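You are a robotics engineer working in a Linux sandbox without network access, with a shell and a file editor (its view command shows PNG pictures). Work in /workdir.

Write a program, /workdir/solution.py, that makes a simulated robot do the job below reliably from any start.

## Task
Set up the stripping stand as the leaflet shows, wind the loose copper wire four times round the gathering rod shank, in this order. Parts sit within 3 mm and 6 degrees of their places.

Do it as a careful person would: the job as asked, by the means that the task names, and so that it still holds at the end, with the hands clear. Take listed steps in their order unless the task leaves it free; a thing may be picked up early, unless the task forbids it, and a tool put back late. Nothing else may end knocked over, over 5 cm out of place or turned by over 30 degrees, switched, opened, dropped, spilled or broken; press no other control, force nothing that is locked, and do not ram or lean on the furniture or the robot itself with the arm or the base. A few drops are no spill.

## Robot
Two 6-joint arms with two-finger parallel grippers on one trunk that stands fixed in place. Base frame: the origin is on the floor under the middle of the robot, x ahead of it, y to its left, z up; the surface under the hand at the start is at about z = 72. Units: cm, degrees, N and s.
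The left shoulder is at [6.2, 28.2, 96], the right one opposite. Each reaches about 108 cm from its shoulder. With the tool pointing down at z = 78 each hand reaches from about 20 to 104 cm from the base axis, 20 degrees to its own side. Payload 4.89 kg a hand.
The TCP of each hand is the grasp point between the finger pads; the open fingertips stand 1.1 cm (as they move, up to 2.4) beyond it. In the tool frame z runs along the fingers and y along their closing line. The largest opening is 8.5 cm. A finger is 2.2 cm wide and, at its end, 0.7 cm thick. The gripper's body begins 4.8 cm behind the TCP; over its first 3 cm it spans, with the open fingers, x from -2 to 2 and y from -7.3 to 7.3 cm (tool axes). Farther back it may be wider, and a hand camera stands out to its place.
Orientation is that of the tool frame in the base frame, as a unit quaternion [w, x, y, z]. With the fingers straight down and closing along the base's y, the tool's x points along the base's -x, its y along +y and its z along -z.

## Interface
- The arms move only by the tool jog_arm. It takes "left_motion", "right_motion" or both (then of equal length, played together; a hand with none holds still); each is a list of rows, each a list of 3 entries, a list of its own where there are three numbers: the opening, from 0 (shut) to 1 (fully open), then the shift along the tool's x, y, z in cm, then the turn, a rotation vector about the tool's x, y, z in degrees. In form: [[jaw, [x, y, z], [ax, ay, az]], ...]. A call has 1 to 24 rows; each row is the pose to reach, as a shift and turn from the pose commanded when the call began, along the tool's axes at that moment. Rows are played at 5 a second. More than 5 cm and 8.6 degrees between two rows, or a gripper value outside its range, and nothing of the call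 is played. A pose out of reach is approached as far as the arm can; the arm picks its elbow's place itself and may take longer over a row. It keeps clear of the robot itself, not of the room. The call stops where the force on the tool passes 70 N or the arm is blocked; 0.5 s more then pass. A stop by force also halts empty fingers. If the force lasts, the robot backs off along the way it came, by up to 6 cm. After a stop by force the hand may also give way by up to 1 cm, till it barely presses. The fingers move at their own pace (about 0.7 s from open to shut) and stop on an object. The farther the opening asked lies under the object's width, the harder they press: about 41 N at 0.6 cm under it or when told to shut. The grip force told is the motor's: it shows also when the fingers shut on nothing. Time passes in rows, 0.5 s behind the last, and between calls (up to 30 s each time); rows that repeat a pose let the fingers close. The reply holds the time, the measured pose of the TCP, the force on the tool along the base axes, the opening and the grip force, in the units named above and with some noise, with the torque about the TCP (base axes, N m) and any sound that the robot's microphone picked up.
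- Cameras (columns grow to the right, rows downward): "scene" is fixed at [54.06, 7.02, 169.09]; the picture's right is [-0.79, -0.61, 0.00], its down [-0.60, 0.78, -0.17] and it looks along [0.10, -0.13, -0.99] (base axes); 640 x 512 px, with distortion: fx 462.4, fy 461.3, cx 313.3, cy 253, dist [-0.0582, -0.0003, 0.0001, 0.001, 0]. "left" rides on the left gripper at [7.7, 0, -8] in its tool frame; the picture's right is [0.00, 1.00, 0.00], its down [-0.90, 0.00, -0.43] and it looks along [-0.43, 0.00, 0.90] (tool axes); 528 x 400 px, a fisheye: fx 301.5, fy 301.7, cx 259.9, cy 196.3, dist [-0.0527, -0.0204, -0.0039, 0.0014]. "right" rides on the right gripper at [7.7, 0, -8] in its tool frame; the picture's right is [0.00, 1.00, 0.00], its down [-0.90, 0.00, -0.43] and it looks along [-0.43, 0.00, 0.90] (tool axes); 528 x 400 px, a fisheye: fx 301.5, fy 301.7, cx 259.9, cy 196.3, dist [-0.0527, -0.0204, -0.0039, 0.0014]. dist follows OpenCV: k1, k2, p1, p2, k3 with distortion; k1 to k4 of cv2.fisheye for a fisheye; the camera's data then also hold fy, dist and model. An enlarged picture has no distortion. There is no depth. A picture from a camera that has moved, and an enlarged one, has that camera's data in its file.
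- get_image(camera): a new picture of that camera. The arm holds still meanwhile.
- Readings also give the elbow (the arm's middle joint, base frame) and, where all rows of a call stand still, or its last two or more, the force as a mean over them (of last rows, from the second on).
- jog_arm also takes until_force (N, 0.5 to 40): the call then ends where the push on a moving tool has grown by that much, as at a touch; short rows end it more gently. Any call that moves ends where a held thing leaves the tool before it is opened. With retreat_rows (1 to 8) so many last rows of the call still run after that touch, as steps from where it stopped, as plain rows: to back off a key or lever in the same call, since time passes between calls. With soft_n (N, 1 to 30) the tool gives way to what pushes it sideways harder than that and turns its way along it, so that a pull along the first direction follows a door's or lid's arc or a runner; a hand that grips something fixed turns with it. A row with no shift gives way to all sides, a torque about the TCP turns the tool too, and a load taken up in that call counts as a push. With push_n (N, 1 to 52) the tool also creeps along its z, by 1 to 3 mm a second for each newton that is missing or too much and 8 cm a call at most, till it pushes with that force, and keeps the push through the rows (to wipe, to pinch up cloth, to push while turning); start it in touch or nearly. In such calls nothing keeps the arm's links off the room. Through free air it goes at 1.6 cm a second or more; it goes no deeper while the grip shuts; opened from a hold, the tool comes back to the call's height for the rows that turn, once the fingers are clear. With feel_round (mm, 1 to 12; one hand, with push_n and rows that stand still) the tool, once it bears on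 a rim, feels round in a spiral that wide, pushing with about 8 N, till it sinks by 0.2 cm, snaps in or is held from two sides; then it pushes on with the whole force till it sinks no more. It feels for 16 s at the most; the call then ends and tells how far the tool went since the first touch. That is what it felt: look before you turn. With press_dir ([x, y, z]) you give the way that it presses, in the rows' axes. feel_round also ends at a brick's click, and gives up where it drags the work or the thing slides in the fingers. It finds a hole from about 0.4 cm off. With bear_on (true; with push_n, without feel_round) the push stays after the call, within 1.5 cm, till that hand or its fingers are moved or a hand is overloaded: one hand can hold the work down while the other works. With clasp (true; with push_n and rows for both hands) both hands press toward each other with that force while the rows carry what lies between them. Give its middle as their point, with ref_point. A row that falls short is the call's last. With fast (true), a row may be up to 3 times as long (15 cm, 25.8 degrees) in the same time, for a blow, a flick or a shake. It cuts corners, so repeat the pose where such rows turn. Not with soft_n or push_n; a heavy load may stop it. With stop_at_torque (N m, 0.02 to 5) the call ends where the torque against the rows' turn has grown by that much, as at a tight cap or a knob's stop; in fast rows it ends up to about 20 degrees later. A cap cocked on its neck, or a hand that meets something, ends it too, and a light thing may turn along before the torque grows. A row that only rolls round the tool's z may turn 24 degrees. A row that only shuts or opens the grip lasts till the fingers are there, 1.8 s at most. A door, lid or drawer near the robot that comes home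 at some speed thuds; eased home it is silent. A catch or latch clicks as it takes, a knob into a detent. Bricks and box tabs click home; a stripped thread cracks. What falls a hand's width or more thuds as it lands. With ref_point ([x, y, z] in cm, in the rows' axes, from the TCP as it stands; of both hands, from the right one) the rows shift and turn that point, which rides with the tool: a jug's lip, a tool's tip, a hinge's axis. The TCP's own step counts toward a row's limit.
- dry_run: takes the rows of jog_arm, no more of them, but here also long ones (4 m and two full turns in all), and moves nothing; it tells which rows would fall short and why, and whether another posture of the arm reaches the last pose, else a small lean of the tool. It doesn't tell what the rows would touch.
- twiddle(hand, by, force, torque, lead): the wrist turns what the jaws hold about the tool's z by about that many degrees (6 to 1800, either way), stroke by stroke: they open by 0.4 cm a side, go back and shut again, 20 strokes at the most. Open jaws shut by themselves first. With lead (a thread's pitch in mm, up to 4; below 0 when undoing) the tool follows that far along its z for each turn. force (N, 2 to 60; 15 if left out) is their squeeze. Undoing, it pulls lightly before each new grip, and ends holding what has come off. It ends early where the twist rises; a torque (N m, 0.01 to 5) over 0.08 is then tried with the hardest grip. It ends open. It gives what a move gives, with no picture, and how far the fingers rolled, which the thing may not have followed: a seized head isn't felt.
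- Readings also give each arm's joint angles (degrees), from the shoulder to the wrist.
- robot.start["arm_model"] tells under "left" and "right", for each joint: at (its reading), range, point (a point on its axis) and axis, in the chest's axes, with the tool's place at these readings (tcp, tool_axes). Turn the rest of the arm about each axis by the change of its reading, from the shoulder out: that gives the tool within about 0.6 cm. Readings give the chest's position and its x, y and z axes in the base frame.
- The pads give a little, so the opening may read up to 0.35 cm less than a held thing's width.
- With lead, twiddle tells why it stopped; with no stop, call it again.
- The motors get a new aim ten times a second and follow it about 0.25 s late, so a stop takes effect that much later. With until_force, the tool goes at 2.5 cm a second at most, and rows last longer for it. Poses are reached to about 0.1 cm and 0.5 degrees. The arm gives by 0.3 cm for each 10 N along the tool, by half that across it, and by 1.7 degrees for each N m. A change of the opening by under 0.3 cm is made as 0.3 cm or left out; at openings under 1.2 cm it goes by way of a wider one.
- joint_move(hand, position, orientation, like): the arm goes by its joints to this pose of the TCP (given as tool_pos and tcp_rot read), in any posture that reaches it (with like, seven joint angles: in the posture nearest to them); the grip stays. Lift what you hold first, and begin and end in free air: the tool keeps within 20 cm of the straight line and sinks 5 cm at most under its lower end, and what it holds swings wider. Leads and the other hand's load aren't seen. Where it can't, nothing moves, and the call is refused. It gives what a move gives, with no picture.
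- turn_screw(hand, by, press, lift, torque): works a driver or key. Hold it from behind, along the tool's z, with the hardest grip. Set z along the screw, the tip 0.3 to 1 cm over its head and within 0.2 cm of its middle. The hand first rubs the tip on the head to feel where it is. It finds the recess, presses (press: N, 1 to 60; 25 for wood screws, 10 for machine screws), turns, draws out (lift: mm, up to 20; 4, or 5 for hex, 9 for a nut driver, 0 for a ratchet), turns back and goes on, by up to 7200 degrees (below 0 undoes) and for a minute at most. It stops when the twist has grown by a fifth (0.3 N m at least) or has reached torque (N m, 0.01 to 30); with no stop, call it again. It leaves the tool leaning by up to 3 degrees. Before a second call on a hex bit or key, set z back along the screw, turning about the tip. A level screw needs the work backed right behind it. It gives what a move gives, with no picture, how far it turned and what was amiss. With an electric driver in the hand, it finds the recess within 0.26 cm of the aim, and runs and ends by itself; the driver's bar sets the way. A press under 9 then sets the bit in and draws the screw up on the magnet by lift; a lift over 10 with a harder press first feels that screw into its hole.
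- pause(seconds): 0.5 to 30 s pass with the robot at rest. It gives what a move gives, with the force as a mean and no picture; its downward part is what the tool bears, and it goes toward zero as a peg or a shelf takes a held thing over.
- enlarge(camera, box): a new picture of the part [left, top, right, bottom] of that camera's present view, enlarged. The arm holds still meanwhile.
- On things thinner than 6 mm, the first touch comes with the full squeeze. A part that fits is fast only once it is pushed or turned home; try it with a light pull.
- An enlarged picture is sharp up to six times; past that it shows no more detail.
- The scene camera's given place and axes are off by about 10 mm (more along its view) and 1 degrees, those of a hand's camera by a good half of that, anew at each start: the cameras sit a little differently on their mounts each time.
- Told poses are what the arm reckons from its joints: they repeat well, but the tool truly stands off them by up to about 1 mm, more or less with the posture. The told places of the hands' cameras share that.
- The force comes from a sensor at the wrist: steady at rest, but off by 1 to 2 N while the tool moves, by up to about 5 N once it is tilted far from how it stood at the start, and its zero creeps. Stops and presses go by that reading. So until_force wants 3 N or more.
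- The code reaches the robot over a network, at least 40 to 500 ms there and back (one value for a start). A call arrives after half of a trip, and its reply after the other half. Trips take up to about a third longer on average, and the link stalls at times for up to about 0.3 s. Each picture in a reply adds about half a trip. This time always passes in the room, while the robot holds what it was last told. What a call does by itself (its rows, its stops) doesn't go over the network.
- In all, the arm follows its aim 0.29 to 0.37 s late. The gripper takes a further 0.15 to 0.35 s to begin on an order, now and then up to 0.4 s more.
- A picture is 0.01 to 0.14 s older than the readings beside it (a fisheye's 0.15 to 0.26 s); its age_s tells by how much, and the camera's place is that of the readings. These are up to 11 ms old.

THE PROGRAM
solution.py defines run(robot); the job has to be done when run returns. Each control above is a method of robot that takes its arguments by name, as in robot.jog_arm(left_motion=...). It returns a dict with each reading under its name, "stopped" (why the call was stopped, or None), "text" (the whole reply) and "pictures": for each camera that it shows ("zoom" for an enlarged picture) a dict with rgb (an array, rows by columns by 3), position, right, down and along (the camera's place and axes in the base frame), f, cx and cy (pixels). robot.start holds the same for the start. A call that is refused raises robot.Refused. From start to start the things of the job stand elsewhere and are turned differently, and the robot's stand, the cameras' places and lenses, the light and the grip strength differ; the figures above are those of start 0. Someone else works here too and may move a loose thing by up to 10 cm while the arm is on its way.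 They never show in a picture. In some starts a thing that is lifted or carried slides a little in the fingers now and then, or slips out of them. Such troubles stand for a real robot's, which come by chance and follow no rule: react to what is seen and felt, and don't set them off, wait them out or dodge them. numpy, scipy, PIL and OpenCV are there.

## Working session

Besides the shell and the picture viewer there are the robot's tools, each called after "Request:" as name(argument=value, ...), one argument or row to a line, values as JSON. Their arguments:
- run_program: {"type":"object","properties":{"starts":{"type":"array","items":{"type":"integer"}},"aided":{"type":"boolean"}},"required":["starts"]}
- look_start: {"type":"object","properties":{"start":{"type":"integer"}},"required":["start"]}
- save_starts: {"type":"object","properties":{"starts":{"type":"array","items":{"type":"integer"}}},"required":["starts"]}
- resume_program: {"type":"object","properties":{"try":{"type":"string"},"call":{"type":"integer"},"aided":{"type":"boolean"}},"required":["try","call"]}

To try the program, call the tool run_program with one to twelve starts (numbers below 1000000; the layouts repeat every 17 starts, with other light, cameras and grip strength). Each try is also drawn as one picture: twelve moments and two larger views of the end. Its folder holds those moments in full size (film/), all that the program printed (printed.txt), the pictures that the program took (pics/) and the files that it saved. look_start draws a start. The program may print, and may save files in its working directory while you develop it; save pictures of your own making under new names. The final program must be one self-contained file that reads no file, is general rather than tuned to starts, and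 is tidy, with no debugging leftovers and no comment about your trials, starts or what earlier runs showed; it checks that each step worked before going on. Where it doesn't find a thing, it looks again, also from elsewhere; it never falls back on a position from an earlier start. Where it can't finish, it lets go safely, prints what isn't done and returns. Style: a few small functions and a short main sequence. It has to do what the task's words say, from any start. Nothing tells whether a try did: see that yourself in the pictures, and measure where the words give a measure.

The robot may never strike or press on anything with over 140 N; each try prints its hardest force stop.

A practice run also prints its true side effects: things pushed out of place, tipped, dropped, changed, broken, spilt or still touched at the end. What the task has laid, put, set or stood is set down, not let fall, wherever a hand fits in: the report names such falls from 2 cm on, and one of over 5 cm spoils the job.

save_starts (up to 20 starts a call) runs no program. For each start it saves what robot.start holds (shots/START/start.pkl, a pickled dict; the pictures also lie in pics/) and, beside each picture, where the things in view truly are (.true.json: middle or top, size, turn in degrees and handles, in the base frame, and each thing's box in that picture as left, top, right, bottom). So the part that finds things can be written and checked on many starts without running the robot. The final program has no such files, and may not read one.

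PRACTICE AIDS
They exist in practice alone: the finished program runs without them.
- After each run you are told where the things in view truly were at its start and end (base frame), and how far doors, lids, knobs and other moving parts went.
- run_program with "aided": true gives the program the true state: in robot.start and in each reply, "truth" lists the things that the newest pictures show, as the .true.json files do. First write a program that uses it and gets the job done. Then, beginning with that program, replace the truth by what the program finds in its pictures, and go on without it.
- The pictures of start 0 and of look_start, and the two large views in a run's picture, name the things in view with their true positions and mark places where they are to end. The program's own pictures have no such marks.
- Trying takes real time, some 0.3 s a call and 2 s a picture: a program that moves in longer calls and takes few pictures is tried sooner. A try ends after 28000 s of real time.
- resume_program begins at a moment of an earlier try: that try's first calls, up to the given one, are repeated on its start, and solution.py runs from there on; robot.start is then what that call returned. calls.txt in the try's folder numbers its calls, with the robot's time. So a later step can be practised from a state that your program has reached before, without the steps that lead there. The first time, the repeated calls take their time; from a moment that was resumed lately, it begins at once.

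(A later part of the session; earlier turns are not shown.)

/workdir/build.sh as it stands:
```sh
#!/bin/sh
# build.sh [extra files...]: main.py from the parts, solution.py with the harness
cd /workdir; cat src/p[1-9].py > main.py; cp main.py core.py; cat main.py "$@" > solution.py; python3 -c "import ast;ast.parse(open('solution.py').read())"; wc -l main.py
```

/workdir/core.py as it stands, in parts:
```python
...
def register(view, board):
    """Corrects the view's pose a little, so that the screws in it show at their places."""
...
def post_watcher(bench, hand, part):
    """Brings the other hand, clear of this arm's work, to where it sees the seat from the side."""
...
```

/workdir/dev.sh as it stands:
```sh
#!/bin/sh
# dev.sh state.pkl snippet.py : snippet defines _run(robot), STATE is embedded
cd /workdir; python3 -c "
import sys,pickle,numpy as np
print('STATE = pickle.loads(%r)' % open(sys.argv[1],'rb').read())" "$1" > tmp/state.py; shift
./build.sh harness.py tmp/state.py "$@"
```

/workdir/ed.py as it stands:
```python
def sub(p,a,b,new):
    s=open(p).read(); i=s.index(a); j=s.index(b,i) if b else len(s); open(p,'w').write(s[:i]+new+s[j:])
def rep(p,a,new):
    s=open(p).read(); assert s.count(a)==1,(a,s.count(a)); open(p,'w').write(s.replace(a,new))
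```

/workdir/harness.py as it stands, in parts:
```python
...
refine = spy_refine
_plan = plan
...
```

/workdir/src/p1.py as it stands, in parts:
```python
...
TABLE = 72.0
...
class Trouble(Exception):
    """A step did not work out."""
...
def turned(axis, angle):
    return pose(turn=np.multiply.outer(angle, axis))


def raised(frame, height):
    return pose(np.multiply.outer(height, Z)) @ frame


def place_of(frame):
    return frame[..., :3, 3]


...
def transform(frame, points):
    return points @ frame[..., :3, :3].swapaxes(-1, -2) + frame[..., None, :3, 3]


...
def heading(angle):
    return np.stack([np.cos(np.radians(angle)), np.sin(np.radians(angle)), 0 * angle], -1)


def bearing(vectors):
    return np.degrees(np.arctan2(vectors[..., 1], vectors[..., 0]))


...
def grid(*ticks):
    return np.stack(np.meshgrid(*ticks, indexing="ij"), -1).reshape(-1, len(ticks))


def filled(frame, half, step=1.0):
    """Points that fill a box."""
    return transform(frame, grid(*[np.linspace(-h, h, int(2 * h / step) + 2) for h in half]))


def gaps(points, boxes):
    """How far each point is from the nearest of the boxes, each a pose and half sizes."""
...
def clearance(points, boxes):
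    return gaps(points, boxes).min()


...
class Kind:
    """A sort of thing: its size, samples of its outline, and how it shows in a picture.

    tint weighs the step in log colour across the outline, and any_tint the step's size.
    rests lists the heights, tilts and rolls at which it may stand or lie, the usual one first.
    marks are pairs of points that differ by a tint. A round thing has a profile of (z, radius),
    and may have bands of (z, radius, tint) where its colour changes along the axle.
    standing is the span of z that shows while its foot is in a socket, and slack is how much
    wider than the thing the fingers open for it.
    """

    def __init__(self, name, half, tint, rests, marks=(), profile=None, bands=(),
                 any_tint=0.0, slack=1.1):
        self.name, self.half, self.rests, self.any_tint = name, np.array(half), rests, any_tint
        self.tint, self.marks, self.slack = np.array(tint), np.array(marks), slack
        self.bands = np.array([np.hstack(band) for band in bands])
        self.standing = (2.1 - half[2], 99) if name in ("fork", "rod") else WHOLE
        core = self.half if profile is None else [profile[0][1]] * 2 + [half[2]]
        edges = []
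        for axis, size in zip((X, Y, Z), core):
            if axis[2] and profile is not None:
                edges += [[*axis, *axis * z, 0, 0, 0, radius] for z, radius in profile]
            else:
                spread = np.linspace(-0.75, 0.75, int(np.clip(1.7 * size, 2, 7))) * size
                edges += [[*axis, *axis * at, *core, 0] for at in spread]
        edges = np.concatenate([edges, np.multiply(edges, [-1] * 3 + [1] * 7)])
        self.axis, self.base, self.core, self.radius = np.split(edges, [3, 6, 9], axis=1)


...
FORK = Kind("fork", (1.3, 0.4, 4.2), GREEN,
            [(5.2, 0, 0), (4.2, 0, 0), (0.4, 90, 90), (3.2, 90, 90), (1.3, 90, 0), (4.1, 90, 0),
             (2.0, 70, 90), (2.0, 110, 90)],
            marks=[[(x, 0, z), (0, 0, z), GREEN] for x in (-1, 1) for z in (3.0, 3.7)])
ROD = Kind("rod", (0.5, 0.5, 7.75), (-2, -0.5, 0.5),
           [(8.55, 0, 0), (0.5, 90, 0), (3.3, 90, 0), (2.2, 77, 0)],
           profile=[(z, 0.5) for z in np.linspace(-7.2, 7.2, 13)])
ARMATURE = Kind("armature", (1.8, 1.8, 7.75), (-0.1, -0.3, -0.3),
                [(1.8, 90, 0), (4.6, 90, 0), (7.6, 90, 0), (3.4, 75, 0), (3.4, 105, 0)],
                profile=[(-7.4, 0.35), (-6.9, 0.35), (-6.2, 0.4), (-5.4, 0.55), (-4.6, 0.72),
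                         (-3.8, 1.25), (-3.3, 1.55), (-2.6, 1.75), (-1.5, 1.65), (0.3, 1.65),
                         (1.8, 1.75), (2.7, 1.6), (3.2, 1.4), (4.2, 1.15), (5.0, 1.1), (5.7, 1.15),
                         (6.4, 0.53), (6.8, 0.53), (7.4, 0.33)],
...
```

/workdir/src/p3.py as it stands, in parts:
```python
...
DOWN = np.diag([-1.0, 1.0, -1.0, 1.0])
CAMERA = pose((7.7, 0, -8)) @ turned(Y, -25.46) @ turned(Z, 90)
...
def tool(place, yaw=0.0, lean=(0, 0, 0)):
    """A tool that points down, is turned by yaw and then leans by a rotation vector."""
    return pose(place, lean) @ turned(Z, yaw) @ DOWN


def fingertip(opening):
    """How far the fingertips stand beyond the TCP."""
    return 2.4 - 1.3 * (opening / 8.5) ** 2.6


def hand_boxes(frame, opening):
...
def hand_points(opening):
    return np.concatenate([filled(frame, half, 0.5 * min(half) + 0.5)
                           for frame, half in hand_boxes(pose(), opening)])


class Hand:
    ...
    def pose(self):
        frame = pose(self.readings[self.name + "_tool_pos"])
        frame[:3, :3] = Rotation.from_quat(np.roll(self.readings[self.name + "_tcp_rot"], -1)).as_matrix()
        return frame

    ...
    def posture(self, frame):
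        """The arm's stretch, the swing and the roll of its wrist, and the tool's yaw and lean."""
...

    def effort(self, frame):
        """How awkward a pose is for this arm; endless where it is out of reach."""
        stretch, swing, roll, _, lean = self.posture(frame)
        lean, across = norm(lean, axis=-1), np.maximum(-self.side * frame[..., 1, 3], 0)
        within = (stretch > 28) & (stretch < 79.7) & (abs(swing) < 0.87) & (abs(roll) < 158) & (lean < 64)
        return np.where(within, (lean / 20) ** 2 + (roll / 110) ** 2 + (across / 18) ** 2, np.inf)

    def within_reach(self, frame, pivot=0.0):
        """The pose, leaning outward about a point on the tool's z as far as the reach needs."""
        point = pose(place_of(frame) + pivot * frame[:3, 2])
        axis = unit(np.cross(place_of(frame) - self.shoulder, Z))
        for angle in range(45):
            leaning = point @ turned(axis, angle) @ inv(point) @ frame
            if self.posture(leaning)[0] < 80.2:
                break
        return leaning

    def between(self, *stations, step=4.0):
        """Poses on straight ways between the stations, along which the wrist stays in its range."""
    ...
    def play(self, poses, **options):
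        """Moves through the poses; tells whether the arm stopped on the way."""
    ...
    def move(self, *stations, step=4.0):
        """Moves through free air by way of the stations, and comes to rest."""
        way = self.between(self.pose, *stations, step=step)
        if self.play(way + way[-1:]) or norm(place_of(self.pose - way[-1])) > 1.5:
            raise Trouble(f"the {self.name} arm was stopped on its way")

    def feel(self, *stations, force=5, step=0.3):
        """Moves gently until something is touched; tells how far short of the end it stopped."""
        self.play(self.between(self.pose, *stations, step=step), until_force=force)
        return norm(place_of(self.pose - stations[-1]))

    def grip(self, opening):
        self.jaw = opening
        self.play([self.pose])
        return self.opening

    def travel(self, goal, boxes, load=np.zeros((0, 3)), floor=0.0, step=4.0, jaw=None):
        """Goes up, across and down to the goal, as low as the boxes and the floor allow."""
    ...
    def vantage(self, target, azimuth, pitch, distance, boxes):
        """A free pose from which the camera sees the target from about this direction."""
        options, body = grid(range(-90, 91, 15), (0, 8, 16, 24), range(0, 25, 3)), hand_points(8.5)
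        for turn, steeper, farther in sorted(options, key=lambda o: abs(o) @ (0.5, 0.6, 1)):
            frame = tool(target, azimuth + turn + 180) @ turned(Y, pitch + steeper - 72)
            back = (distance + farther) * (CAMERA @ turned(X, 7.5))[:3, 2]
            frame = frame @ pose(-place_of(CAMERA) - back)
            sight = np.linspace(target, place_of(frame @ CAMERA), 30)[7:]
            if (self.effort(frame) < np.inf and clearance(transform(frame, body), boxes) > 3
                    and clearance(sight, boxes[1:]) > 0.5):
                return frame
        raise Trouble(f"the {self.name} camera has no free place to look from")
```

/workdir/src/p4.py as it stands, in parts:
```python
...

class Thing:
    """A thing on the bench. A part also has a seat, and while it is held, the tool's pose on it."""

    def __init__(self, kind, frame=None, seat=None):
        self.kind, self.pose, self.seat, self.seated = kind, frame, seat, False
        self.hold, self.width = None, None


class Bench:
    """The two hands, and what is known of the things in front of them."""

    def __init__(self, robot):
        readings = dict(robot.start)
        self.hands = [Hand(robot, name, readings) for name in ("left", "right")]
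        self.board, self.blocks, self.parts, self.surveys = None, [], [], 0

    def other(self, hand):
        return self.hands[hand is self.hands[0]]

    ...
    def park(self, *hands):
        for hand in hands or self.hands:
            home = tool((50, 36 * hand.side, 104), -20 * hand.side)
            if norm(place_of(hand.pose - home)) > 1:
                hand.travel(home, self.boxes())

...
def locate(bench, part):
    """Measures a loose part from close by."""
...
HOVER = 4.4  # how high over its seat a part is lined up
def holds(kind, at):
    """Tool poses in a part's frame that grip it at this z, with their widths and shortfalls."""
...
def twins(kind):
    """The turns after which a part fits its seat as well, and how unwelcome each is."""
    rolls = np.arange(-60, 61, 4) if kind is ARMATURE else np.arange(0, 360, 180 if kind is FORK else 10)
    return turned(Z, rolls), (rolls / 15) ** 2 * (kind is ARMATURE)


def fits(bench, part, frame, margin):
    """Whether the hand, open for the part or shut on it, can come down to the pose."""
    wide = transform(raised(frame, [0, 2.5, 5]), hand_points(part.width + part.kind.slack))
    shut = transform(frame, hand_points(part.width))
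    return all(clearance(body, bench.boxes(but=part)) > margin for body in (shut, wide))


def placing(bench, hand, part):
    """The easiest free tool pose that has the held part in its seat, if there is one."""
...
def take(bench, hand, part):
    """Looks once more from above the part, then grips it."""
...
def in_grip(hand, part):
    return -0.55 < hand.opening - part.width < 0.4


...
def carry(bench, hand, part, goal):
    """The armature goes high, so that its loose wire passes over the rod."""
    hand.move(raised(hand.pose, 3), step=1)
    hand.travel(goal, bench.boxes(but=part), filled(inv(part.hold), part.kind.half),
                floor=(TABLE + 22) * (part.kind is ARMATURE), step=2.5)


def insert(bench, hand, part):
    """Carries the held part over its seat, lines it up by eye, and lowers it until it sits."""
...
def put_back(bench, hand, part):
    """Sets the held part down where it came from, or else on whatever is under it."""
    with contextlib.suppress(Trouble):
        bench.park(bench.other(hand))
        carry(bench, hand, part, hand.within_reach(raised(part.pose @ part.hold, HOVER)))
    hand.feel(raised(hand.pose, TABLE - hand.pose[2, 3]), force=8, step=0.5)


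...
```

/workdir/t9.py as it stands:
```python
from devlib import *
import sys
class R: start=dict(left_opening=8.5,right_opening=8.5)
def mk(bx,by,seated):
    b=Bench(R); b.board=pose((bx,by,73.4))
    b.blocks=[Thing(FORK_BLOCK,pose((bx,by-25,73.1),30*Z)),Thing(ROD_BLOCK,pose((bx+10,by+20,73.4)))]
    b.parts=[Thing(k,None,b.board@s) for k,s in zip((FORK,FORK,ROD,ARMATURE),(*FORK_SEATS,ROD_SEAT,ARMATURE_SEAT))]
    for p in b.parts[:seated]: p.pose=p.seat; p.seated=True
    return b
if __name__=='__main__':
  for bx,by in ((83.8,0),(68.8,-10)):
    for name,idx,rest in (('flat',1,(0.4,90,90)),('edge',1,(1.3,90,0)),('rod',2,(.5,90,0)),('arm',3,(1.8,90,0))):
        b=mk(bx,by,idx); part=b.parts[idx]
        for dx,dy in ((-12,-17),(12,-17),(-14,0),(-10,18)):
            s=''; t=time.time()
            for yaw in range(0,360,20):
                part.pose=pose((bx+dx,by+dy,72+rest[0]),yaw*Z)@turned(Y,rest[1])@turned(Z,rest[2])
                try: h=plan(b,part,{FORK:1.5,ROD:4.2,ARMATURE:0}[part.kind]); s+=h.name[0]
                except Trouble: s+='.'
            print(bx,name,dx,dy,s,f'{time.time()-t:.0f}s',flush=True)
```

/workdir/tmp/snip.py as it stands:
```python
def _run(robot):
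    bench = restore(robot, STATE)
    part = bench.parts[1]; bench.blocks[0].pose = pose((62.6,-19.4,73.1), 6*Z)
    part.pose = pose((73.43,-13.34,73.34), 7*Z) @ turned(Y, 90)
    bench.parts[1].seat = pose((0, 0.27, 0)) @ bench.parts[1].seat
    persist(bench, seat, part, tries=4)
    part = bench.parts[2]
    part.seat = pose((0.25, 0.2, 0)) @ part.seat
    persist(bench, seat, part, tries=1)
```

```bash
cd /workdir && cut -c1-170 runs/023_start46/printed.txt | head -24; cat src/p4.py | sed -n '/^HOVER/,$p'
```

```text
[1|545] ===== seat fork
[5|555] search1 fork 0.70 [ 73.46 -13.33  73.34] z [ 0.99  0.12 -0.02] err [0.06 0.07 0.04] true yaw -83.0 tilt 90
[5|555] no plan
[7|566]   feel right short 1.46 [-0.9, 0.1, 2.0] 0.0
[8|566]    push: None  [76.96, -19.33, 76.89]
Trouble: the fork had to be drawn into the open.
[24|614] search5 fork 0.78 [ 76.64 -18.67  72.47] z [ 1.    0.09 -0.01] err [0.04 0.03 0.07] true yaw 7.0 tilt 90
[24|614] no plan
[26|625]   feel right short 1.37 [-0.8, 0.0, 1.7] 0.0
[27|625]    push: None  [74.95, -25.32, 75.19]
Trouble: the fork had to be drawn into the open.
[44|674] search9 fork 0.78 [ 75.02 -25.3   72.42] z [ 0.99  0.1  -0.01] err [0.02 0.   0.02] true yaw 6.0 tilt 90
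[44|674] plan right w 2.6 pick yaw 5 lean [-6. 30.  0.] place yaw 90 lean [60. -0.  0.] 0.0s
[46|679]   fit10 fork [0.76] moved [-0.09 -0.01 -0.01] [ 0.  -0.7 -0.1] err [-0.07 -0.01  0.01] true yaw 6.0 tilt 90
[48|684]   feel right short 0.02 [-0.5, 1.1, 0.6] 3.67
[55|699]   fit11 fork [0.89 0.86] moved [-0.01 -0.02 -0.12] [-1.3  0.  -0. ] err [-0.04 -0.03 -0.06] true yaw 93.0 tilt 1
[55|699]   fit12 fork [0.89 0.86] moved [-0.01  0.   -0.11] [-1.5  0.  -0. ] err [-0.04 -0.01 -0.06] true yaw 93.0 tilt 1
[58|704]    ! stopped in row 14 (right hand): the held thing left the tool; the commanded pose is now the measured one ['heard: thud']
[60|715]   feel right short 2.82 [-0.7, 0.3, 3.3] 1.41
Trouble: the fork has swung too far in the grip.
[72|739] search13 fork 0.85 [72.35 -8.55 75.1 ] z [ 0.47  0.88 -0.01] err [-0.05 -0.15 -0.1 ] true yaw -67.0 tilt 90
[72|739] search14 rod 0.77 [83.05 23.45 80.55] z [-0. -0.  1.] err [ 0.05 -0.25  0.05] true yaw -79.0 tilt 0
[72|739] search15 armature 0.75 [72.3  25.97 73.74] z [ 0.03 -1.   -0.01] err [ 0.   -0.03 -0.06] true yaw -88.0 tilt 0
[76|757] search16 fork 0.93 [72.34 -8.48 75.24] z [ 0.46  0.89 -0.02] err [-0.06 -0.08  0.04] true yaw -67.0 tilt 90
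HOVER = 4.4  # how high over its seat a part is lined up


def holds(kind, at):
    """Tool poses in a part's frame that grip it at this z, with their widths and shortfalls."""
    rolls = range(0, 360, 90 if kind is FORK else 15)
    tilts = range(60, 121, 6) if kind is ARMATURE else range(0, 61, 6)
    depths = (1.4,) if kind is ARMATURE else (1.6, 0.8, 0.3, 0, -0.2, -0.4, -0.6)
    roll, tilt, flip, depth = grid(rolls, tilts, (0, 180), depths).T
    width = 2 * kind.half[(roll % 180 == 0).astype(int)]
    frames = pose(at * Z) @ turned(Z, roll) @ turned(Y, tilt) @ DOWN @ turned(Z, flip)
    return frames @ raised(pose(), depth - fingertip(width)), width, depths[0] - depth


def twins(kind):
    """The turns after which a part fits its seat as well, and how unwelcome each is."""
    rolls = np.arange(-60, 61, 4) if kind is ARMATURE else np.arange(0, 360, 180 if kind is FORK else 10)
    return turned(Z, rolls), (rolls / 15) ** 2 * (kind is ARMATURE)


def fits(bench, part, frame, margin):
    """Whether the hand, open for the part or shut on it, can come down to the pose."""
    wide = transform(raised(frame, [0, 2.5, 5]), hand_points(part.width + part.kind.slack))
    shut = transform(frame, hand_points(part.width))
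    return all(clearance(body, bench.boxes(but=part)) > margin for body in (shut, wide))


def placing(bench, hand, part):
    """The easiest free tool pose that has the held part in its seat, if there is one."""
    turns, price = twins(part.kind)
    frames = part.seat @ turns @ part.hold
    efforts = hand.effort(frames) + price
    for i in np.argsort(efforts)[:min(12, np.isfinite(efforts).sum())]:
        if fits(bench, part, frames[i], 0.4):
            return frames[i]
    return None


def plan(bench, part, at):
    """Chooses the hold and the hand, if any, with which the part is best taken and seated."""
    frames, widths, shortfalls = holds(part.kind, at)
    turns, price = twins(part.kind)
    options = []
    for hand in bench.hands:
        for lying in part.pose @ turned(X, [0, 180] if part.kind is ROD else [0]):
            picks = hand.effort(lying @ frames) + 3 * shortfalls
            for i in np.flatnonzero(np.isfinite(picks)):
                effort = picks[i] + (hand.effort(part.seat @ turns @ frames[i]) + price).min()
                options += [(effort, hand, lying, frames[i], widths[i])] if effort < np.inf else []
    for _, hand, part.pose, part.hold, part.width in sorted(options, key=lambda option: option[0]):
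        if fits(bench, part, part.pose @ part.hold, 0.1) and placing(bench, hand, part) is not None:
            return hand
    return None


def drag(bench, part):
    """Presses shut fingers on a lying part, and draws it toward the robot and into the open."""
    def room(shift):
        scraping = min(clearance(body + shift / 3, boxes), clearance(body + shift, boxes), 0)
        return min(clearance(body + shift, boxes), 4) + 3 * scraping - 0.2 * shift[0]

    boxes, body = bench.boxes(but=part)[1:], filled(raised(part.pose, 0.2), part.kind.half)
    shift = max(7 * heading(np.arange(0, 360, 15)), key=room)
    hand = bench.hands[int(part.pose[1, 3] < bench.board[1, 3])]
    top = place_of(part.pose) + (abs(part.pose[2, :2]) @ part.kind.half[:2] + fingertip(0)) * Z
    frames = [hand.within_reach(tool(top + aside, yaw), fingertip(0))
              for aside in (0 * shift, 0.06 * shift) for yaw in range(-90, 91, 15)]
    frame = max(frames, key=lambda at: min(clearance(transform(at, hand_points(0)), boxes), 0.3))
    bench.park(bench.other(hand))
    hand.travel(raised(frame, 4), bench.boxes(), jaw=0)
    hand.feel(raised(frame, -1.5), force=4)
    hand.play(hand.between(hand.pose, pose(shift) @ hand.pose, step=0.4), push_n=6)
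    hand.move(hand.within_reach(raised(hand.pose, 7)), step=2)


def post_watcher(bench, hand, part):
    """Brings the other hand, clear of this arm's work, to where it sees the seat from the side."""
    watcher, target = bench.other(hand), place_of(part.seat) + 2 * Z
    own = bearing(place_of(hand.pose @ CAMERA) - target)
    azimuth = max(watcher.side * np.array([85, 110, 135]), key=lambda a: abs(heading(a - own)[1]))
    arm = pose(place_of(hand.pose) + (-20, 25 * hand.side, 40)), (40, 35, 25)
    boxes = bench.boxes(but=part) + hand_boxes(hand.pose, 5) + [arm]
    watcher.travel(watcher.vantage(target, azimuth, 40, 32, boxes), boxes, jaw=8.5)


def take(bench, hand, part):
    """Looks once more from above the part, then grips it."""
    hand.travel(raised(part.pose @ part.hold, 7), bench.boxes(), jaw=8.5)
    view = hand.look(place_of(part.pose), 9)
    if refine(part.kind, part.pose, [view], (0.1, 0.1, 0.05, 1, 1, 1))[1][0] < 0.3:
        raise Trouble(f"the {part.kind.name} has been moved")
    hand.grip(part.width + part.kind.slack)
    if hand.feel(part.pose @ part.hold, force=8, step=0.5) > 0.4:
        raise Trouble(f"something is in the way of the {part.kind.name}")
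    hand.grip(max(part.width - 1.2, 0))
    check_grip(hand, part)


def in_grip(hand, part):
    return -0.55 < hand.opening - part.width < 0.4


def check_grip(hand, part):
    if not in_grip(hand, part):
        raise Trouble(f"the {part.kind.name} is not in the fingers")


def measure_hold(bench, hand, part):
    """Measures the hold with both cameras; the part may have slid or swung in the grip."""
    guess = hand.pose @ inv(part.hold)
    views = [register(eye.look(place_of(guess) - 2 * Z, 12), bench.board) for eye in bench.hands]
    span = WHOLE if part.kind is ARMATURE else (-99, -0.5)
    found = [refine(part.kind, guess, views, spread, hand.pose, span)
             for spread in ((0.2, 0.1, 0.4, 0, 2, 0), (0.6, 0.1, 1.2, 0, 18, 0))]
    held, scores = max(found, key=lambda fit: fit[1].sum())
    if scores.mean() < 0.25:
        raise Trouble(f"the {part.kind.name} was not seen in the hand")
    part.hold = inv(held) @ hand.pose


def hover(part, goal):
    """Where a part is measured before it goes down; the rod stands aside from its dark hole."""
    return pose((goal[:3, 0] + goal[:3, 1]) * (1.8, 1.8, 0) * (part.kind is ROD) + HOVER * Z) @ goal


def carry(bench, hand, part, goal):
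    """The armature goes high, so that its loose wire passes over the rod."""
    hand.move(raised(hand.pose, 3), step=1)
    hand.travel(goal, bench.boxes(but=part), filled(inv(part.hold), part.kind.half),
                floor=(TABLE + 22) * (part.kind is ARMATURE), step=2.5)


def insert(bench, hand, part):
    """Carries the held part over its seat, lines it up by eye, and lowers it until it sits."""
    goal = placing(bench, hand, part)
    carry(bench, hand, part, hover(part, goal))
    post_watcher(bench, hand, part)
    past_fork = pose(0.2 * bench.board[:3, 1] * (part.kind is ARMATURE))
    for _ in range(7):
        check_grip(hand, part)
        measure_hold(bench, hand, part)
        aimed, goal = goal, placing(bench, hand, part)
        if goal is None:
            raise Trouble(f"the {part.kind.name} has swung too far in the grip")
        if norm(place_of(goal - aimed)) < 0.7 and norm(turn_of(inv(aimed) @ goal)) < 5:
            hand.move(past_fork @ raised(goal, HOVER - 1), step=1.5)
            hand.feel(past_fork @ raised(goal, 0.5), goal, raised(goal, -1.2))
            if hand.pose[2, 3] > goal[2, 3] + 1.4 and part.kind is not ARMATURE:
                hand.play([hand.pose], push_n=8, feel_round=3, press_dir=(-hand.pose[2, :3]).tolist())
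            check_grip(hand, part)
            if -0.9 < hand.pose[2, 3] - goal[2, 3] < 0.45:
                return
        hand.move(raised(hand.pose, max(goal[2, 3] + HOVER - hand.pose[2, 3], 0)), hover(part, goal), step=1.5)
    raise Trouble(f"the {part.kind.name} did not go into its seat")


def put_back(bench, hand, part):
    """Sets the held part down where it came from, or else on whatever is under it."""
    with contextlib.suppress(Trouble):
        bench.park(bench.other(hand))
        carry(bench, hand, part, hand.within_reach(raised(part.pose @ part.hold, HOVER)))
    hand.feel(raised(hand.pose, TABLE - hand.pose[2, 3]), force=8, step=0.5)


def release(hand, opening):
    hand.grip(opening)
    hand.move(hand.within_reach(raised(hand.pose, 7)), step=2)


def inspect(bench, parts):
    """Measures parts at their seats, and notes whether they sit there."""
    views = [register(view, bench.board) for hand in bench.hands
             for view in bench.views(hand, place_of(bench.board) + 4 * Z, 14, [(135, 50)], 32)]
    for part in parts:
        found, scores = refine(part.kind, part.seat, views, (0.3, 0.3, 0.3, 3, 3, 3), span=part.kind.standing)
        offset = place_of(found - part.seat)
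        part.seated = scores.mean() > 0.3 and norm(offset[:2]) < 0.8 and abs(offset[2]) < 0.5
        part.pose = found if part.seated else part.pose


def seat(bench, part):
    """Takes a part from wherever it is and sets it into its seat."""
    locate(bench, part)
    hand = plan(bench, part, {FORK: 1.5, ROD: 4.2, ARMATURE: 0}[part.kind])
    if hand is None:
        drag(bench, part)
        raise Trouble(f"the {part.kind.name} had to be drawn into the open")
    bench.park(bench.other(hand))
    try:
        take(bench, hand, part)
        insert(bench, hand, part)
    except Trouble:
        if in_grip(hand, part):
            put_back(bench, hand, part)
        raise
    finally:
        release(hand, part.width + part.kind.slack)
    part.pose = part.seat
    inspect(bench, [part])
    if not part.seated:
        raise Trouble(f"the {part.kind.name} does not sit in its seat")
```

```bash
cd /workdir && python3 - <<'E'
from ed import *
p='src/p3.py'
sub(p,'    def effort(','    def within_reach','''    def effort(self, frame, spare=1.0):
        """How awkward a pose is for this arm; endless where it is too near the arm's limits."""
        stretch, swing, roll, _, lean = self.posture(frame)
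        lean, across = norm(lean, axis=-1), np.maximum(-self.side * frame[..., 1, 3], 0)
        room = np.min([stretch - 27, (80.4 - stretch) / 1.2, (0.95 - abs(swing)) / 0.07,
                       (168 - abs(roll)) / 10, (71 - lean) / 8], 0)
        return np.where(room > spare, (lean / 20) ** 2 + (roll / 110) ** 2 + (across / 18) ** 2, np.inf)

''')
rep(p,'if self.posture(leaning)[0] < 80.2','if self.posture(leaning)[0] < 80.5')
p='src/p1.py'
rep(p,'any_tint=0.0, slack=1.1):','any_tint=0.0, grip=0.0, slack=1.1):')
rep(p,'self.tint, self.marks, self.slack = np.array(tint), np.array(marks), slack','self.tint, self.marks, self.grip, self.slack = np.array(tint), np.array(marks), grip, slack')
rep(p,'''in a socket, and slack is how much
    wider than the thing the fingers open for it.
''','''in a socket. grip is the z at which
    it is taken, and slack how much wider than the thing the fingers open for that.
''')
rep(p,'for z in (3.0, 3.7)])','for z in (3.0, 3.7)], grip=1.5)')
rep(p,'np.linspace(-7.2, 7.2, 13)])','np.linspace(-7.2, 7.2, 13)], grip=4.2)')
p='src/p4.py'
sub(p,'class Thing:','class Bench','''class Thing:
    """A thing on the bench. A part has a seat; once it is to be moved, it also has an aim,
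    a hold (the tool's pose in its own frame) and its width between the fingers."""

    def __init__(self, kind, frame=None, seat=None):
        self.kind, self.pose, self.seat, self.seated = kind, frame, seat, False
        self.aim, self.hold, self.width = None, None, None


''')
sub(p,'def holds(','def twins','''def holds(kind):
    """Tool poses in a part's frame that grip it, with their widths and their want of depth."""
    rolls = range(0, 360, 90 if kind is FORK else 15)
    tilts = range(60 * (kind is ARMATURE), 121, 6)
    depths = (1.4,) if kind is ARMATURE else (1.6, 0.8, 0.3, 0, -0.2, -0.4, -0.6)
    roll, tilt, flip, depth = grid(rolls, tilts, (0, 180), depths).T
    width = 2 * kind.half[(roll % 180 == 0).astype(int)]
    frames = pose(kind.grip * Z) @ turned(Z, roll) @ turned(Y, tilt) @ DOWN @ turned(Z, flip)
    return frames @ raised(pose(), depth - fingertip(width)), width, depths[0] - depth


''')
sub(p,'def placing(','def post_watcher','''def placing(bench, hand, part, spare=0.0):
    """The easiest free tool pose that has the held part at its aim, if there is one."""
    turns, price = twins(part.kind)
    frames = part.aim @ turns @ part.hold
    efforts = hand.effort(frames, spare) + price
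    for i in np.argsort(efforts)[:min(12, np.isfinite(efforts).sum())]:
        if fits(bench, part, frames[i], 0.1 + 0.5 * spare):
            return frames[i]
    return None


def plan(bench, part, aim):
    """Chooses the hold and the hand, if any, with which the part is best brought to the aim."""
    frames, widths, shallow = holds(part.kind)
    turns, price = twins(part.kind)
    part.aim, options = aim, []
    for hand in bench.hands:
        placings = (hand.effort((aim @ turns)[:, None] @ frames).T + price).min(1)
        for lying in part.pose @ turned(X, [0, 180] if part.kind is ROD else [0]):
            efforts = hand.effort(lying @ frames) + placings + 3 * shallow
            options += [(efforts[i], hand, lying, frames[i], widths[i])
                        for i in np.flatnonzero(np.isfinite(efforts))]
    for _, hand, part.pose, part.hold, part.width in sorted(options, key=lambda option: option[0]):
        if fits(bench, part, part.pose @ part.hold, 0.1) and placing(bench, hand, part, 1) is not None:
            return hand
    return None


''')
sub(p,'def put_back(',None,'''def set_down(bench, hand, part, goal):
    """Sets the held part down with the tool at the goal, or else on whatever is under it."""
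    with contextlib.suppress(Trouble):
        bench.park(bench.other(hand))
        carry(bench, hand, part, hand.within_reach(raised(goal, HOVER)))
    if in_grip(hand, part):
        hand.feel(raised(hand.pose, TABLE - hand.pose[2, 3]), force=8, step=0.5)


def release(hand, part):
    hand.grip(part.width + part.kind.slack)
    hand.move(hand.within_reach(raised(hand.pose, 7)), step=2)


def bring(bench, hand, part):
    """Takes the part to its aim. If that fails, the part is put back."""
    bench.park(bench.other(hand))
    try:
        take(bench, hand, part)
        if part.aim is part.seat:
            insert(bench, hand, part)
        else:
            set_down(bench, hand, part, placing(bench, hand, part))
    except Trouble:
        if in_grip(hand, part):
            set_down(bench, hand, part, part.pose @ part.hold)
        raise
    finally:
        release(hand, part)


def drag(bench, part):
    """Presses shut fingers on a lying part, and draws it away from what it lies against."""
    def room(shift):
        scraping = min(clearance(body + shift / 3, boxes), clearance(body + shift, boxes), 0)
        return min(clearance(body + shift, boxes), 4) + 3 * scraping - 0.2 * shift[0]

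    boxes, body = bench.boxes(but=part)[1:], filled(raised(part.pose, 0.2), part.kind.half)
    shift = max(7 * heading(np.arange(0, 360, 15)), key=room)
    hand = bench.hands[int(part.pose[1, 3] < bench.board[1, 3])]
    top = place_of(part.pose) + (abs(part.pose[2, :2]) @ part.kind.half[:2] + fingertip(0)) * Z
    frames = [hand.within_reach(tool(top + aside * shift, yaw), fingertip(0))
              for aside in (0, 0.07, 0.14) for yaw in range(-90, 91, 15)]
    frame = max(frames, key=lambda at: min(clearance(transform(at, hand_points(0)), boxes), 0.1))
    bench.park(bench.other(hand))
    hand.travel(raised(frame, 4), bench.boxes(), jaw=0)
    hand.feel(raised(frame, -1.5), force=4)
    hand.play(hand.between(hand.pose, pose(shift) @ hand.pose, step=0.4), push_n=6)
    hand.move(hand.within_reach(raised(hand.pose, 7)), step=2)


def rearrange(bench, part):
    """Gets a part that lies awkwardly to a free spot beside the board, its top toward the robot."""
    spots = transform(bench.board, grid((-9, -6, -3), np.r_[-29:-17:2, 19:31:2], [0]))
    spot = spots[gaps(spots, bench.boxes(but=part)[1:]).argmax()] + part.kind.half[0] * Z
    axle = part.pose[:3, 2]
    level = turned(Y, np.degrees(np.arcsin(axle[2]))) @ turned(Z, -bearing(axle))
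    level = level @ pose(-place_of(part.pose)) @ part.pose
    for yaw in (180, 225, 135, 270, 90):
        hand = plan(bench, part, pose(spot, yaw * Z) @ level)
        if hand:
            return bring(bench, hand, part)
    drag(bench, part)


def inspect(bench, parts):
    """Measures parts at their seats, and notes whether they sit there."""
    views = [register(view, bench.board) for hand in bench.hands
             for view in bench.views(hand, place_of(bench.board) + 4 * Z, 14, [(135, 50)], 32)]
    for part in parts:
        found, scores = refine(part.kind, part.seat, views, (0.3, 0.3, 0.3, 3, 3, 3), span=part.kind.standing)
        offset = place_of(found - part.seat)
        part.seated = scores.mean() > 0.3 and norm(offset[:2]) < 0.8 and abs(offset[2]) < 0.5
        part.pose = found if part.seated else part.pose


def seat(bench, part):
    """Takes a part from wherever it is and sets it into its seat."""
    locate(bench, part)
    hand = plan(bench, part, part.seat)
    if hand is None:
        rearrange(bench, part)
        raise Trouble(f"the {part.kind.name} lay awkwardly and had to be moved first")
    bring(bench, hand, part)
    part.pose = part.seat
    inspect(bench, [part])
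    if not part.seated:
        raise Trouble(f"the {part.kind.name} does not sit in its seat")
''')
rep('src/p9.py','tries=5','tries=10')
rep('t9.py',"try: h=plan(b,part,{FORK:1.5,ROD:4.2,ARMATURE:0}[part.kind]); s+=h.name[0]\n                except Trouble: s+='.'","""h=plan(b,part,part.seat)
                if h: s+=h.name[0]
                else:
                    import core
                    r=[]; core.bring=lambda b,h,p: r.append(h.name[0].upper()); core.drag=lambda b,p: r.append('.')
                    core.rearrange(b,part); s+=r[0]""")
rep('t9.py','range(0,360,20)','range(0,360,30)')
E
./build.sh harness.py; OMP_NUM_THREADS=1 timeout 560 python3 t9.py
```

```text
842 main.py
83.8 flat -12 -17 rrrrrrrrrrrr 1s
83.8 flat 12 -17 .....rrrrr.. 0s
83.8 flat -14 0 LLlrllrrrrrr 1s
83.8 flat -10 18 LllllllllrrL 1s
83.8 edge -12 -17 rrrrrrlrrrrr 0s
83.8 edge 12 -17 .....rRrrr.. 0s
83.8 edge -14 0 Lllrrrrlllrr 0s
83.8 edge -10 18 llllllllllll 0s
83.8 rod -12 -17 rrrrrrrrrrrr 7s
83.8 rod 12 -17 rrrrRrrrrrRr 6s
83.8 rod -14 0 lrllrllrllrl 7s
83.8 rod -10 18 llllllllllll 6s
83.8 arm -12 -17 rrrrrrrrrrrr 1s
83.8 arm 12 -17 RRR..rrrr..R 2s
83.8 arm -14 0 llrllrrrrrll 1s
83.8 arm -10 18 llllllllllll 1s
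68.8 flat -12 -17 rrrrrrrlrrrr 0s
68.8 flat 12 -17 RRrrrrrrrrrr 0s
68.8 flat -14 0 rrrrrrrrrrrr 1s
68.8 flat -10 18 rrrrrrrrrrrr 1s
68.8 edge -12 -17 rrrrrrllrrrr 0s
68.8 edge 12 -17 RRrrrrlrrrrr 0s
68.8 edge -14 0 rrrrrrrlrrrr 0s
68.8 edge -10 18 rllrrrrllrrr 0s
68.8 rod -12 -17 rrrrrrrrrrrr 6s
68.8 rod 12 -17 rrrrrrrrrrrr 6s
68.8 rod -14 0 rrrrrrrrrrrr 8s
68.8 rod -10 18 lrrllllrrlll 8s
68.8 arm -12 -17 rrrrrrrrrrrr 0s
68.8 arm 12 -17 rrrrrrrrrrrr 0s
68.8 arm -14 0 rrrrrrrrrrll 0s
68.8 arm -10 18 lllrrrrrrrll 0s
```

```bash
cd /workdir && python3 - <<'E'
from ed import *
rep('harness.py','''def plan(bench, part, at):
    t = time.time(); hand = _plan(bench, part, at)''','''def plan(bench, part, aim):
    t = time.time(); hand = _plan(bench, part, aim)''')
rep('tmp/snip.py','tries=4','tries=6')
rep('tmp/snip.py','tries=1','tries=3')
E
./dev.sh runs/019_start46/state_76.pkl tmp/snip.py
```

```text
842 main.py
```

Request:
resume_program(
  try="runs/019_start46",
  call=235,
  aided=true,
)

```text
start 46: the program ran to its end; ended at 974 s after 150 calls; force stops 0; side effects: none; picture: runs/024_start46/film.png
truly, at the start (base frame, cm): stand fork middle [62.1, -16.3, 77.2], turned -83.0 degrees; stand fork middle [62.7, -21.3, 77.2], turned -83.0 degrees; gathering rod middle [83.0, 23.7, 80.5], turned -79.0 degrees; scorched armature middle [72.3, 26.0, 73.8], turned -88.0 degrees; loose copper wire middle [70.3, 26.6, 73.4]; gathering rod shank top [83.0, 23.7, 80.5], turned -86.0 degrees; slotted block middle [62.4, -18.8, 73.1], turned -83.0 degrees; rod block middle [83.0, 23.7, 73.4], turned -79.0 degrees
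truly, at the end (base frame, cm): stand fork middle [77.3, 5.8, 77.0], turned 89.0 degrees; stand fork middle [65.0, -25.5, 73.3], turned -53.0 degrees; gathering rod middle [83.0, 23.7, 80.5], turned -79.0 degrees; scorched armature middle [72.3, 26.0, 73.8], turned -88.0 degrees; loose copper wire middle [70.3, 26.6, 73.4]; gathering rod shank top [83.0, 23.7, 80.5], turned -86.0 degrees; slotted block middle [62.5, -19.3, 73.1], turned -84.0 degrees
 0.] place yaw -0 lean [ -0. -36.   0.] 0.0s
[77|759]   fit16 fork [0.63] moved [ 0.01  0.04 -0.05] [ 0.5  0.6 -0. ] err [-0.06  0.08 -0.01] true yaw -53.0 tilt 90
[79|765]   feel right short 0.03 [-0.9, 1.0, 0.4] 1.91
[87|790]   feel right short 2.70 [-1.0, 1.3, 1.6] 0.79
Trouble: the left hand has no free way.
[100|820] search17 fork 0.42 [ 64.69 -25.57  73.36] z [-0.81 -0.59  0.  ] err [-0.21 -0.07  0.06] true yaw -53.0 tilt 90
[100|820] search18 rod 0.76 [82.96 23.49 80.55] z [ 0. -0.  1.] err [-0.04 -0.21  0.05] true yaw -79.0 tilt 0
[100|820] search19 armature 0.74 [72.26 26.02 73.82] z [ 0.02 -1.   -0.03] err [-0.04  0.02  0.02] true yaw -88.0 tilt 0
[104|840] search20 fork 0.63 [ 64.86 -25.48  73.26] z [-0.8  -0.6   0.03] err [-0.04  0.02 -0.04] true yaw -53.0 tilt 90
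[104|840] plan right w 0.8 pick yaw -143 lean [ 28. -37.   0.] place yaw -0 lean [ -0. -42.   0.] 0.1s
[107|849]   fit21 fork [0.62] moved [-0.05  0.01  0.02] [-0.3  1.  -0.1] err [-0.09  0.03 -0.02] true yaw -53.0 tilt 90
[109|855]   feel right short 0.03 [-0.4, 1.2, 1.0] 1.91
[117|880]   feel right short 3.00 [-0.1, 1.1, 1.7] 0.79
Trouble: the left hand has no free way.
[130|909] search22 fork 0.47 [ 64.87 -25.67  73.24] z [-0.81 -0.59 -0.  ] err [-0.13 -0.17 -0.06] true yaw -53.0 tilt 90
[130|909] search23 rod 0.80 [83.07 23.47 80.55] z [-0. -0.  1.] err [ 0.07 -0.23  0.05] true yaw -79.0 tilt 0
[130|909] search24 armature 0.74 [72.32 25.96 73.73] z [ 0.02 -1.   -0.02] err [ 0.02 -0.04 -0.07] true yaw -88.0 tilt 0
[135|931] search25 fork 0.63 [ 64.96 -25.47  73.27] z [-0.8  -0.6   0.03] err [-0.04  0.03 -0.03] true yaw -53.0 tilt 90
[135|931] plan right w 0.8 pick yaw -143 lean [ 27. -37.   0.] place yaw -0 lean [ -0. -42.   0.] 0.1s
[138|940]   fit26 fork [0.62] moved [-0.05 -0.01 -0.01] [0.1 0.3 0. ] err [-0.08  0.03 -0.03] true yaw -53.0 tilt 90
[140|946]   feel right short 0.06 [-0.4, 1.2, 0.3] 1.87
[148|971]   feel right short 3.23 [-0.3, 1.7, 0.9] 0.79
Trouble: the left hand has no free way.
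Traceback (most recent call last):
  File "solution.py", line 925, in run
    _run(Spy(robot))
    ~~~~^^^^^^^^^^^^
  File "solution.py", line 935, in _run
    persist(bench, seat, part, tries=6)
    ~~~~~~~^^^^^^^^^^^^^^^^^^^^^^^^^^^^
  File "solution.py", line 913, in persist
    return _persist(bench, step, *a, **k)
  File "solution.py", line 834, in persist
    raise Trouble(f"gave up after {tries} tries")
<run_path>.Trouble: gave up after 6 tries

[150|974] end real 369s pictures 37
```

```bash
cd /workdir && cut -c1-150 runs/024_start46/printed.txt | head -24; OMP_NUM_THREADS=1 python3 - <<'E'
from t9 import *
np.set_printoptions(precision=2, suppress=True)
b=mk(73.8,0,1); L,R_=b.hands; part=b.parts[1]
hp=tool((77.3-1,-5.85,84),0,(0,-42,0))
target=place_of(part.seat)+2*Z
arm=pose(place_of(hp)+(-20,-25,40)),(40,35,25)
boxes=b.boxes(but=part)+hand_boxes(hp,5)+[arm]
v=L.vantage(target,85,40,32,boxes); print(v,L.posture(v),place_of(v@CAMERA))
home=tool((50,36,104),-20)
for at in L.between(home,raised(v,104-v[2,3])): print(place_of(at),[round(clearance(transform(at,hand_points(8.5)),[x]),1) for x in boxes[-3:]])
E
```

```text
[1|545] ===== seat fork
[5|555] search1 fork 0.70 [ 73.44 -13.33  73.35] z [ 0.99  0.12 -0.02] err [0.04 0.07 0.05] true yaw -83.0 tilt 90
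[5|555] no plan
[5|555] no plan
[5|555] no plan
[5|555] no plan
[5|555] no plan
[5|555] no plan
[7|567]   feel right short 1.45 [-0.1, -0.6, 2.2] 0.0
[8|567]    push: None  [76.99, -19.37, 76.83]
Trouble: the fork lay awkwardly and had to be moved first.
[24|616] search5 fork 0.79 [ 76.68 -18.04  72.45] z [ 1.   -0.   -0.03] err [0.08 0.06 0.05] true yaw 0.0 tilt 90
[24|616] no plan
[24|616] no plan
[24|616] plan right w 2.6 pick yaw -0 lean [-4.  1.  0.] place yaw -135 lean [ 3.  3. -0.] 0.0s
[26|620]   fit6 fork [0.83] moved [ 0.03  0.03 -0.08] [ 0.4  0.7 -0.4] err [ 0.11  0.09 -0.03] true yaw 0.0 tilt 90
[28|626]   feel right short 0.06 [-0.6, 0.5, 0.9] 3.67
[33|640]   feel right short 2.69 [-0.3, 0.8, 0.9] 2.6
Trouble: the fork lay awkwardly and had to be moved first.
[46|668] search7 fork 0.67 [ 70.64 -29.22  72.35] z [-0.72 -0.7  -0.  ] err [-0.06 -0.12 -0.05] true yaw -135.0 tilt 90
[46|668] search8 rod 0.79 [83.05 23.46 80.55] z [-0. -0.  1.] err [ 0.05 -0.24  0.05] true yaw -79.0 tilt 0
[46|668] search9 armature 0.75 [72.28 25.94 73.75] z [ 0.02 -1.   -0.02] err [-0.02 -0.06 -0.05] true yaw -88.0 tilt 0
[51|689] search10 fork 0.78 [ 70.76 -28.99  72.47] z [-0.71 -0.71  0.04] err [0.06 0.11 0.07] true yaw -135.0 tilt 90
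[51|689] plan right w 2.6 pick yaw 44 lean [ 26. -22.   0.] place yaw -90 lean [54. -0.  0.] 0.1s
[[ 0.07  1.   -0.05 78.7 ]
 [ 0.84 -0.09 -0.53 10.12]
 [-0.53  0.   -0.85 98.81]
 [ 0.    0.    0.    1.  ]] (np.float64(69.2364836441884), np.float64(-0.5299180227082027), np.float64(-90.12402538850645), np.float64(-95.0), array([-31.88,   2.79,   0.  ])) [ 79.64  20.84 101.52]
[ 51.69  34.48 104.  ] [np.float64(40.2), np.float64(37.0), np.float64(22.4)]
[ 53.38  32.95 104.  ] [np.float64(38.5), np.float64(35.4), np.float64(21.1)]
[ 55.06  31.43 104.  ] [np.float64(36.9), np.float64(33.7), np.float64(19.9)]
[ 56.75  29.91 104.  ] [np.float64(35.3), np.float64(32.1), np.float64(18.8)]
[ 58.44  28.39 104.  ] [np.float64(33.8), np.float64(30.5), np.float64(17.7)]
[ 60.13  26.86 104.  ] [np.float64(32.2), np.float64(29.0), np.float64(16.6)]
[ 61.82  25.34 104.  ] [np.float64(30.7), np.float64(27.5), np.float64(15.6)]
[ 63.5   23.82 104.  ] [np.float64(29.2), np.float64(25.9), np.float64(14.7)]
[ 65.19  22.3  104.  ] [np.float64(27.4), np.float64(24.3), np.float64(13.7)]
[ 66.88  20.77 104.  ] [np.float64(25.6), np.float64(22.8), np.float64(12.8)]
[ 68.57  19.25 104.  ] [np.float64(24.0), np.float64(21.4), np.float64(11.9)]
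[ 70.26  17.73 104.  ] [np.float64(22.5), np.float64(20.0), np.float64(10.9)]
[ 71.94  16.21 104.  ] [np.float64(21.2), np.float64(18.7), np.float64(9.7)]
[ 73.63  14.68 104.  ] [np.float64(20.3), np.float64(17.6), np.float64(8.5)]
[ 75.32  13.16 104.  ] [np.float64(19.6), np.float64(16.5), np.float64(7.3)]
[ 77.01  11.64 104.  ] [np.float64(18.6), np.float64(15.7), np.float64(5.9)]
[ 78.7   10.12 104.  ] [np.float64(17.7), np.float64(15.0), np.float64(4.0)]
```

```bash
cd /workdir && cut -c1-170 runs/024_start46/printed.txt | sed -n 25,36p; python3 - <<'E'
from ed import *
p='src/p4.py'
rep(p,'''    arm = pose(place_of(hand.pose) + (-20, 25 * hand.side, 40)), (40, 35, 25)
    boxes = bench.boxes(but=part) + hand_boxes(hand.pose, 5) + [arm]
    watcher.travel(watcher.vantage(target, azimuth, 40, 32, boxes), boxes, jaw=8.5)
''','''    arm = pose(place_of(part.seat) + (0, 40 * hand.side, 0)), (80, 49, 80)
    boxes = [arm] + bench.boxes(but=part) + hand_boxes(hand.pose, 5)
    watcher.travel(watcher.vantage(target, azimuth, 40, 32, boxes), bench.boxes(but=part), jaw=8.5)
''')
rep('src/p3.py','''        """A free pose from which the camera sees the target from about this direction."""
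''','''        """A free pose from which the camera sees the target from about this direction.

        The first box only keeps the hand out; the others also block the sight.
        """
''')
E
OMP_NUM_THREADS=1 ./build.sh; OMP_NUM_THREADS=1 python3 - <<'E'
from t9 import *
import core
np.set_printoptions(precision=1, suppress=True)
for bx,by in ((83.8,0),(68.8,-10),(68.8,5),(83.8,-5)):
  for i in range(4):
    b=mk(bx,by,i); part=b.parts[i]
    for hand in b.hands:
      s=''
      for yaw,lean in ((0,(0,0,0)),(90,(0,0,0)),(-90,(0,0,0)),(0,(0,-55,0)),(90,(55,0,0)),(-90,(-55,0,0)),(-90,(55,0,0)),(90,(-55,0,0))):
        hp=tool(place_of(part.seat)+7*Z,yaw,lean)
        if hand.effort(hp,0)==np.inf: s+='   -   '; continue
        hand.readings[hand.name+'_tool_pos']=place_of(hp); hand.readings[hand.name+'_tcp_rot']=np.roll(Rotation.from_matrix(hp[:3,:3]).as_quat(),1)
        got=[]; b.other(hand).travel=lambda g,*a,**k: got.append(g)
        try:
            post_watcher(b,hand,part); d=place_of(got[0]@CAMERA)-place_of(part.seat)-2*Z
            s+=f' {bearing(d):4.0f}/{norm(d):.0f}'
        except Trouble: s+='  NONE '
      print(bx,by,part.kind.name[:3],hand.name[0],s)
E
```

```text
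[53|695]   fit11 fork [0.87] moved [-0.06  0.01  0.  ] [-0.9 -0.3 -0.3] err [-0.01  0.12  0.07] true yaw -135.0 tilt 90
[55|701]   feel right short 0.02 [-1.8, 0.7, 0.6] 3.72
[58|704]    ! stopped in row 10 (right hand): the held thing left the tool; the commanded pose is now the measured one []
Trouble: the right arm was stopped on its way.
[70|731] search12 fork 0.44 [ 64.6  -25.64  73.41] z [-0.81 -0.59  0.01] err [-0.3  -0.04  0.11] true yaw -53.0 tilt 90
[70|731] search13 rod 0.78 [83.07 23.46 80.55] z [-0. -0.  1.] err [ 0.07 -0.24  0.05] true yaw -79.0 tilt 0
[70|731] search14 armature 0.75 [72.3  25.99 73.7 ] z [ 0.02 -1.   -0.01] err [-0.   -0.01 -0.1 ] true yaw -88.0 tilt 0
[74|750] search15 fork 0.63 [ 64.84 -25.56  73.34] z [-0.8  -0.6   0.03] err [-0.06  0.04  0.04] true yaw -53.0 tilt 90
[74|750] plan right w 0.8 pick yaw -142 lean [ 31. -42.   0.] place yaw -0 lean [ -0. -36.   0.] 0.0s
[77|759]   fit16 fork [0.63] moved [ 0.01  0.04 -0.05] [ 0.5  0.6 -0. ] err [-0.06  0.08 -0.01] true yaw -53.0 tilt 90
[79|765]   feel right short 0.03 [-0.9, 1.0, 0.4] 1.91
[87|790]   feel right short 2.70 [-1.0, 1.3, 1.6] 0.79
845 main.py
83.8 0 for l   -85/35 -135/47 -135/47  -85/35   -    -135/47   -    -135/47
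83.8 0 for r    -      -      -      85/35  135/47   -     135/47   -   
83.8 0 for l    -      -      -     -85/35   -    -135/47   -    -135/47
83.8 0 for r    85/35  135/47  135/47   85/35  135/47   -     135/47   -   
83.8 0 rod l   -85/35 -135/47 -135/47  -85/35   -    -135/47   -    -135/47
83.8 0 rod r    85/35  135/47  135/47   85/35  135/47   -     135/47   -   
83.8 0 arm l    -      -      -     -85/35   -    -135/47   -    -135/47
83.8 0 arm r    -      -      -      85/35  135/47   -     135/47   -   
68.8 -10 for l   -85/35 -135/47 -135/47  -85/35   -    -135/47   -    -135/47
68.8 -10 for r    85/35  135/47  135/47   85/35  135/47  120/53  135/47  120/53
68.8 -10 for l   -85/35 -135/47 -135/47  -85/35   -    -135/47   -    -135/47
68.8 -10 for r    85/35  135/47  135/47   85/35  135/47  120/53  135/47  120/53
68.8 -10 rod l   -85/35 -135/47 -135/47  -85/35   -    -135/47   -    -135/47
68.8 -10 rod r    85/35  135/47  135/47   85/35  135/47  120/53  135/47  120/53
68.8 -10 arm l   -85/35 -135/47 -135/47  -85/35   -    -135/47   -    -135/47
68.8 -10 arm r    85/35  135/47  135/47   85/35  135/47  120/53  135/47  120/53
68.8 5 for l   -85/35 -135/47 -135/47  -85/35 -120/53 -135/47 -120/53 -135/47
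68.8 5 for r    85/35  135/47  135/47   85/35  135/47   -     135/47   -   
68.8 5 for l   -85/35 -135/47 -135/47  -85/35   -    -135/47   -    -135/47
68.8 5 for r    85/35  135/47  135/47   85/35  135/47   -     135/47   -   
68.8 5 rod l   -85/35 -135/47 -135/47  -85/35 -120/53 -135/47 -120/53 -135/47
68.8 5 rod r    85/35  135/47  135/47   85/35  135/47   -     135/47   -   
68.8 5 arm l   -85/35 -135/47 -135/47  -85/35 -120/53 -135/47 -120/53 -135/47
68.8 5 arm r    85/35  135/47  135/47   85/35  135/47   -     135/47   -   
83.8 -5 for l    -      -      -     -85/35   -    -135/47   -    -135/47
83.8 -5 for r    -      -      -      85/35  135/47   -     135/47   -   
83.8 -5 for l    -      -      -     -85/35   -    -135/47   -    -135/47
83.8 -5 for r   100/35  135/47  135/47  100/35  135/47   -     135/47   -   
83.8 -5 rod l   -85/35 -135/47 -135/47  -85/35   -    -135/47   -    -135/47
83.8 -5 rod r    85/35  135/47  135/47   85/35  135/47   -     135/47   -   
83.8 -5 arm l    -      -      -     -85/35   -    -135/47   -    -135/47
83.8 -5 arm r    85/35  135/47  135/47   85/35  135/47   -     135/47   -   
```

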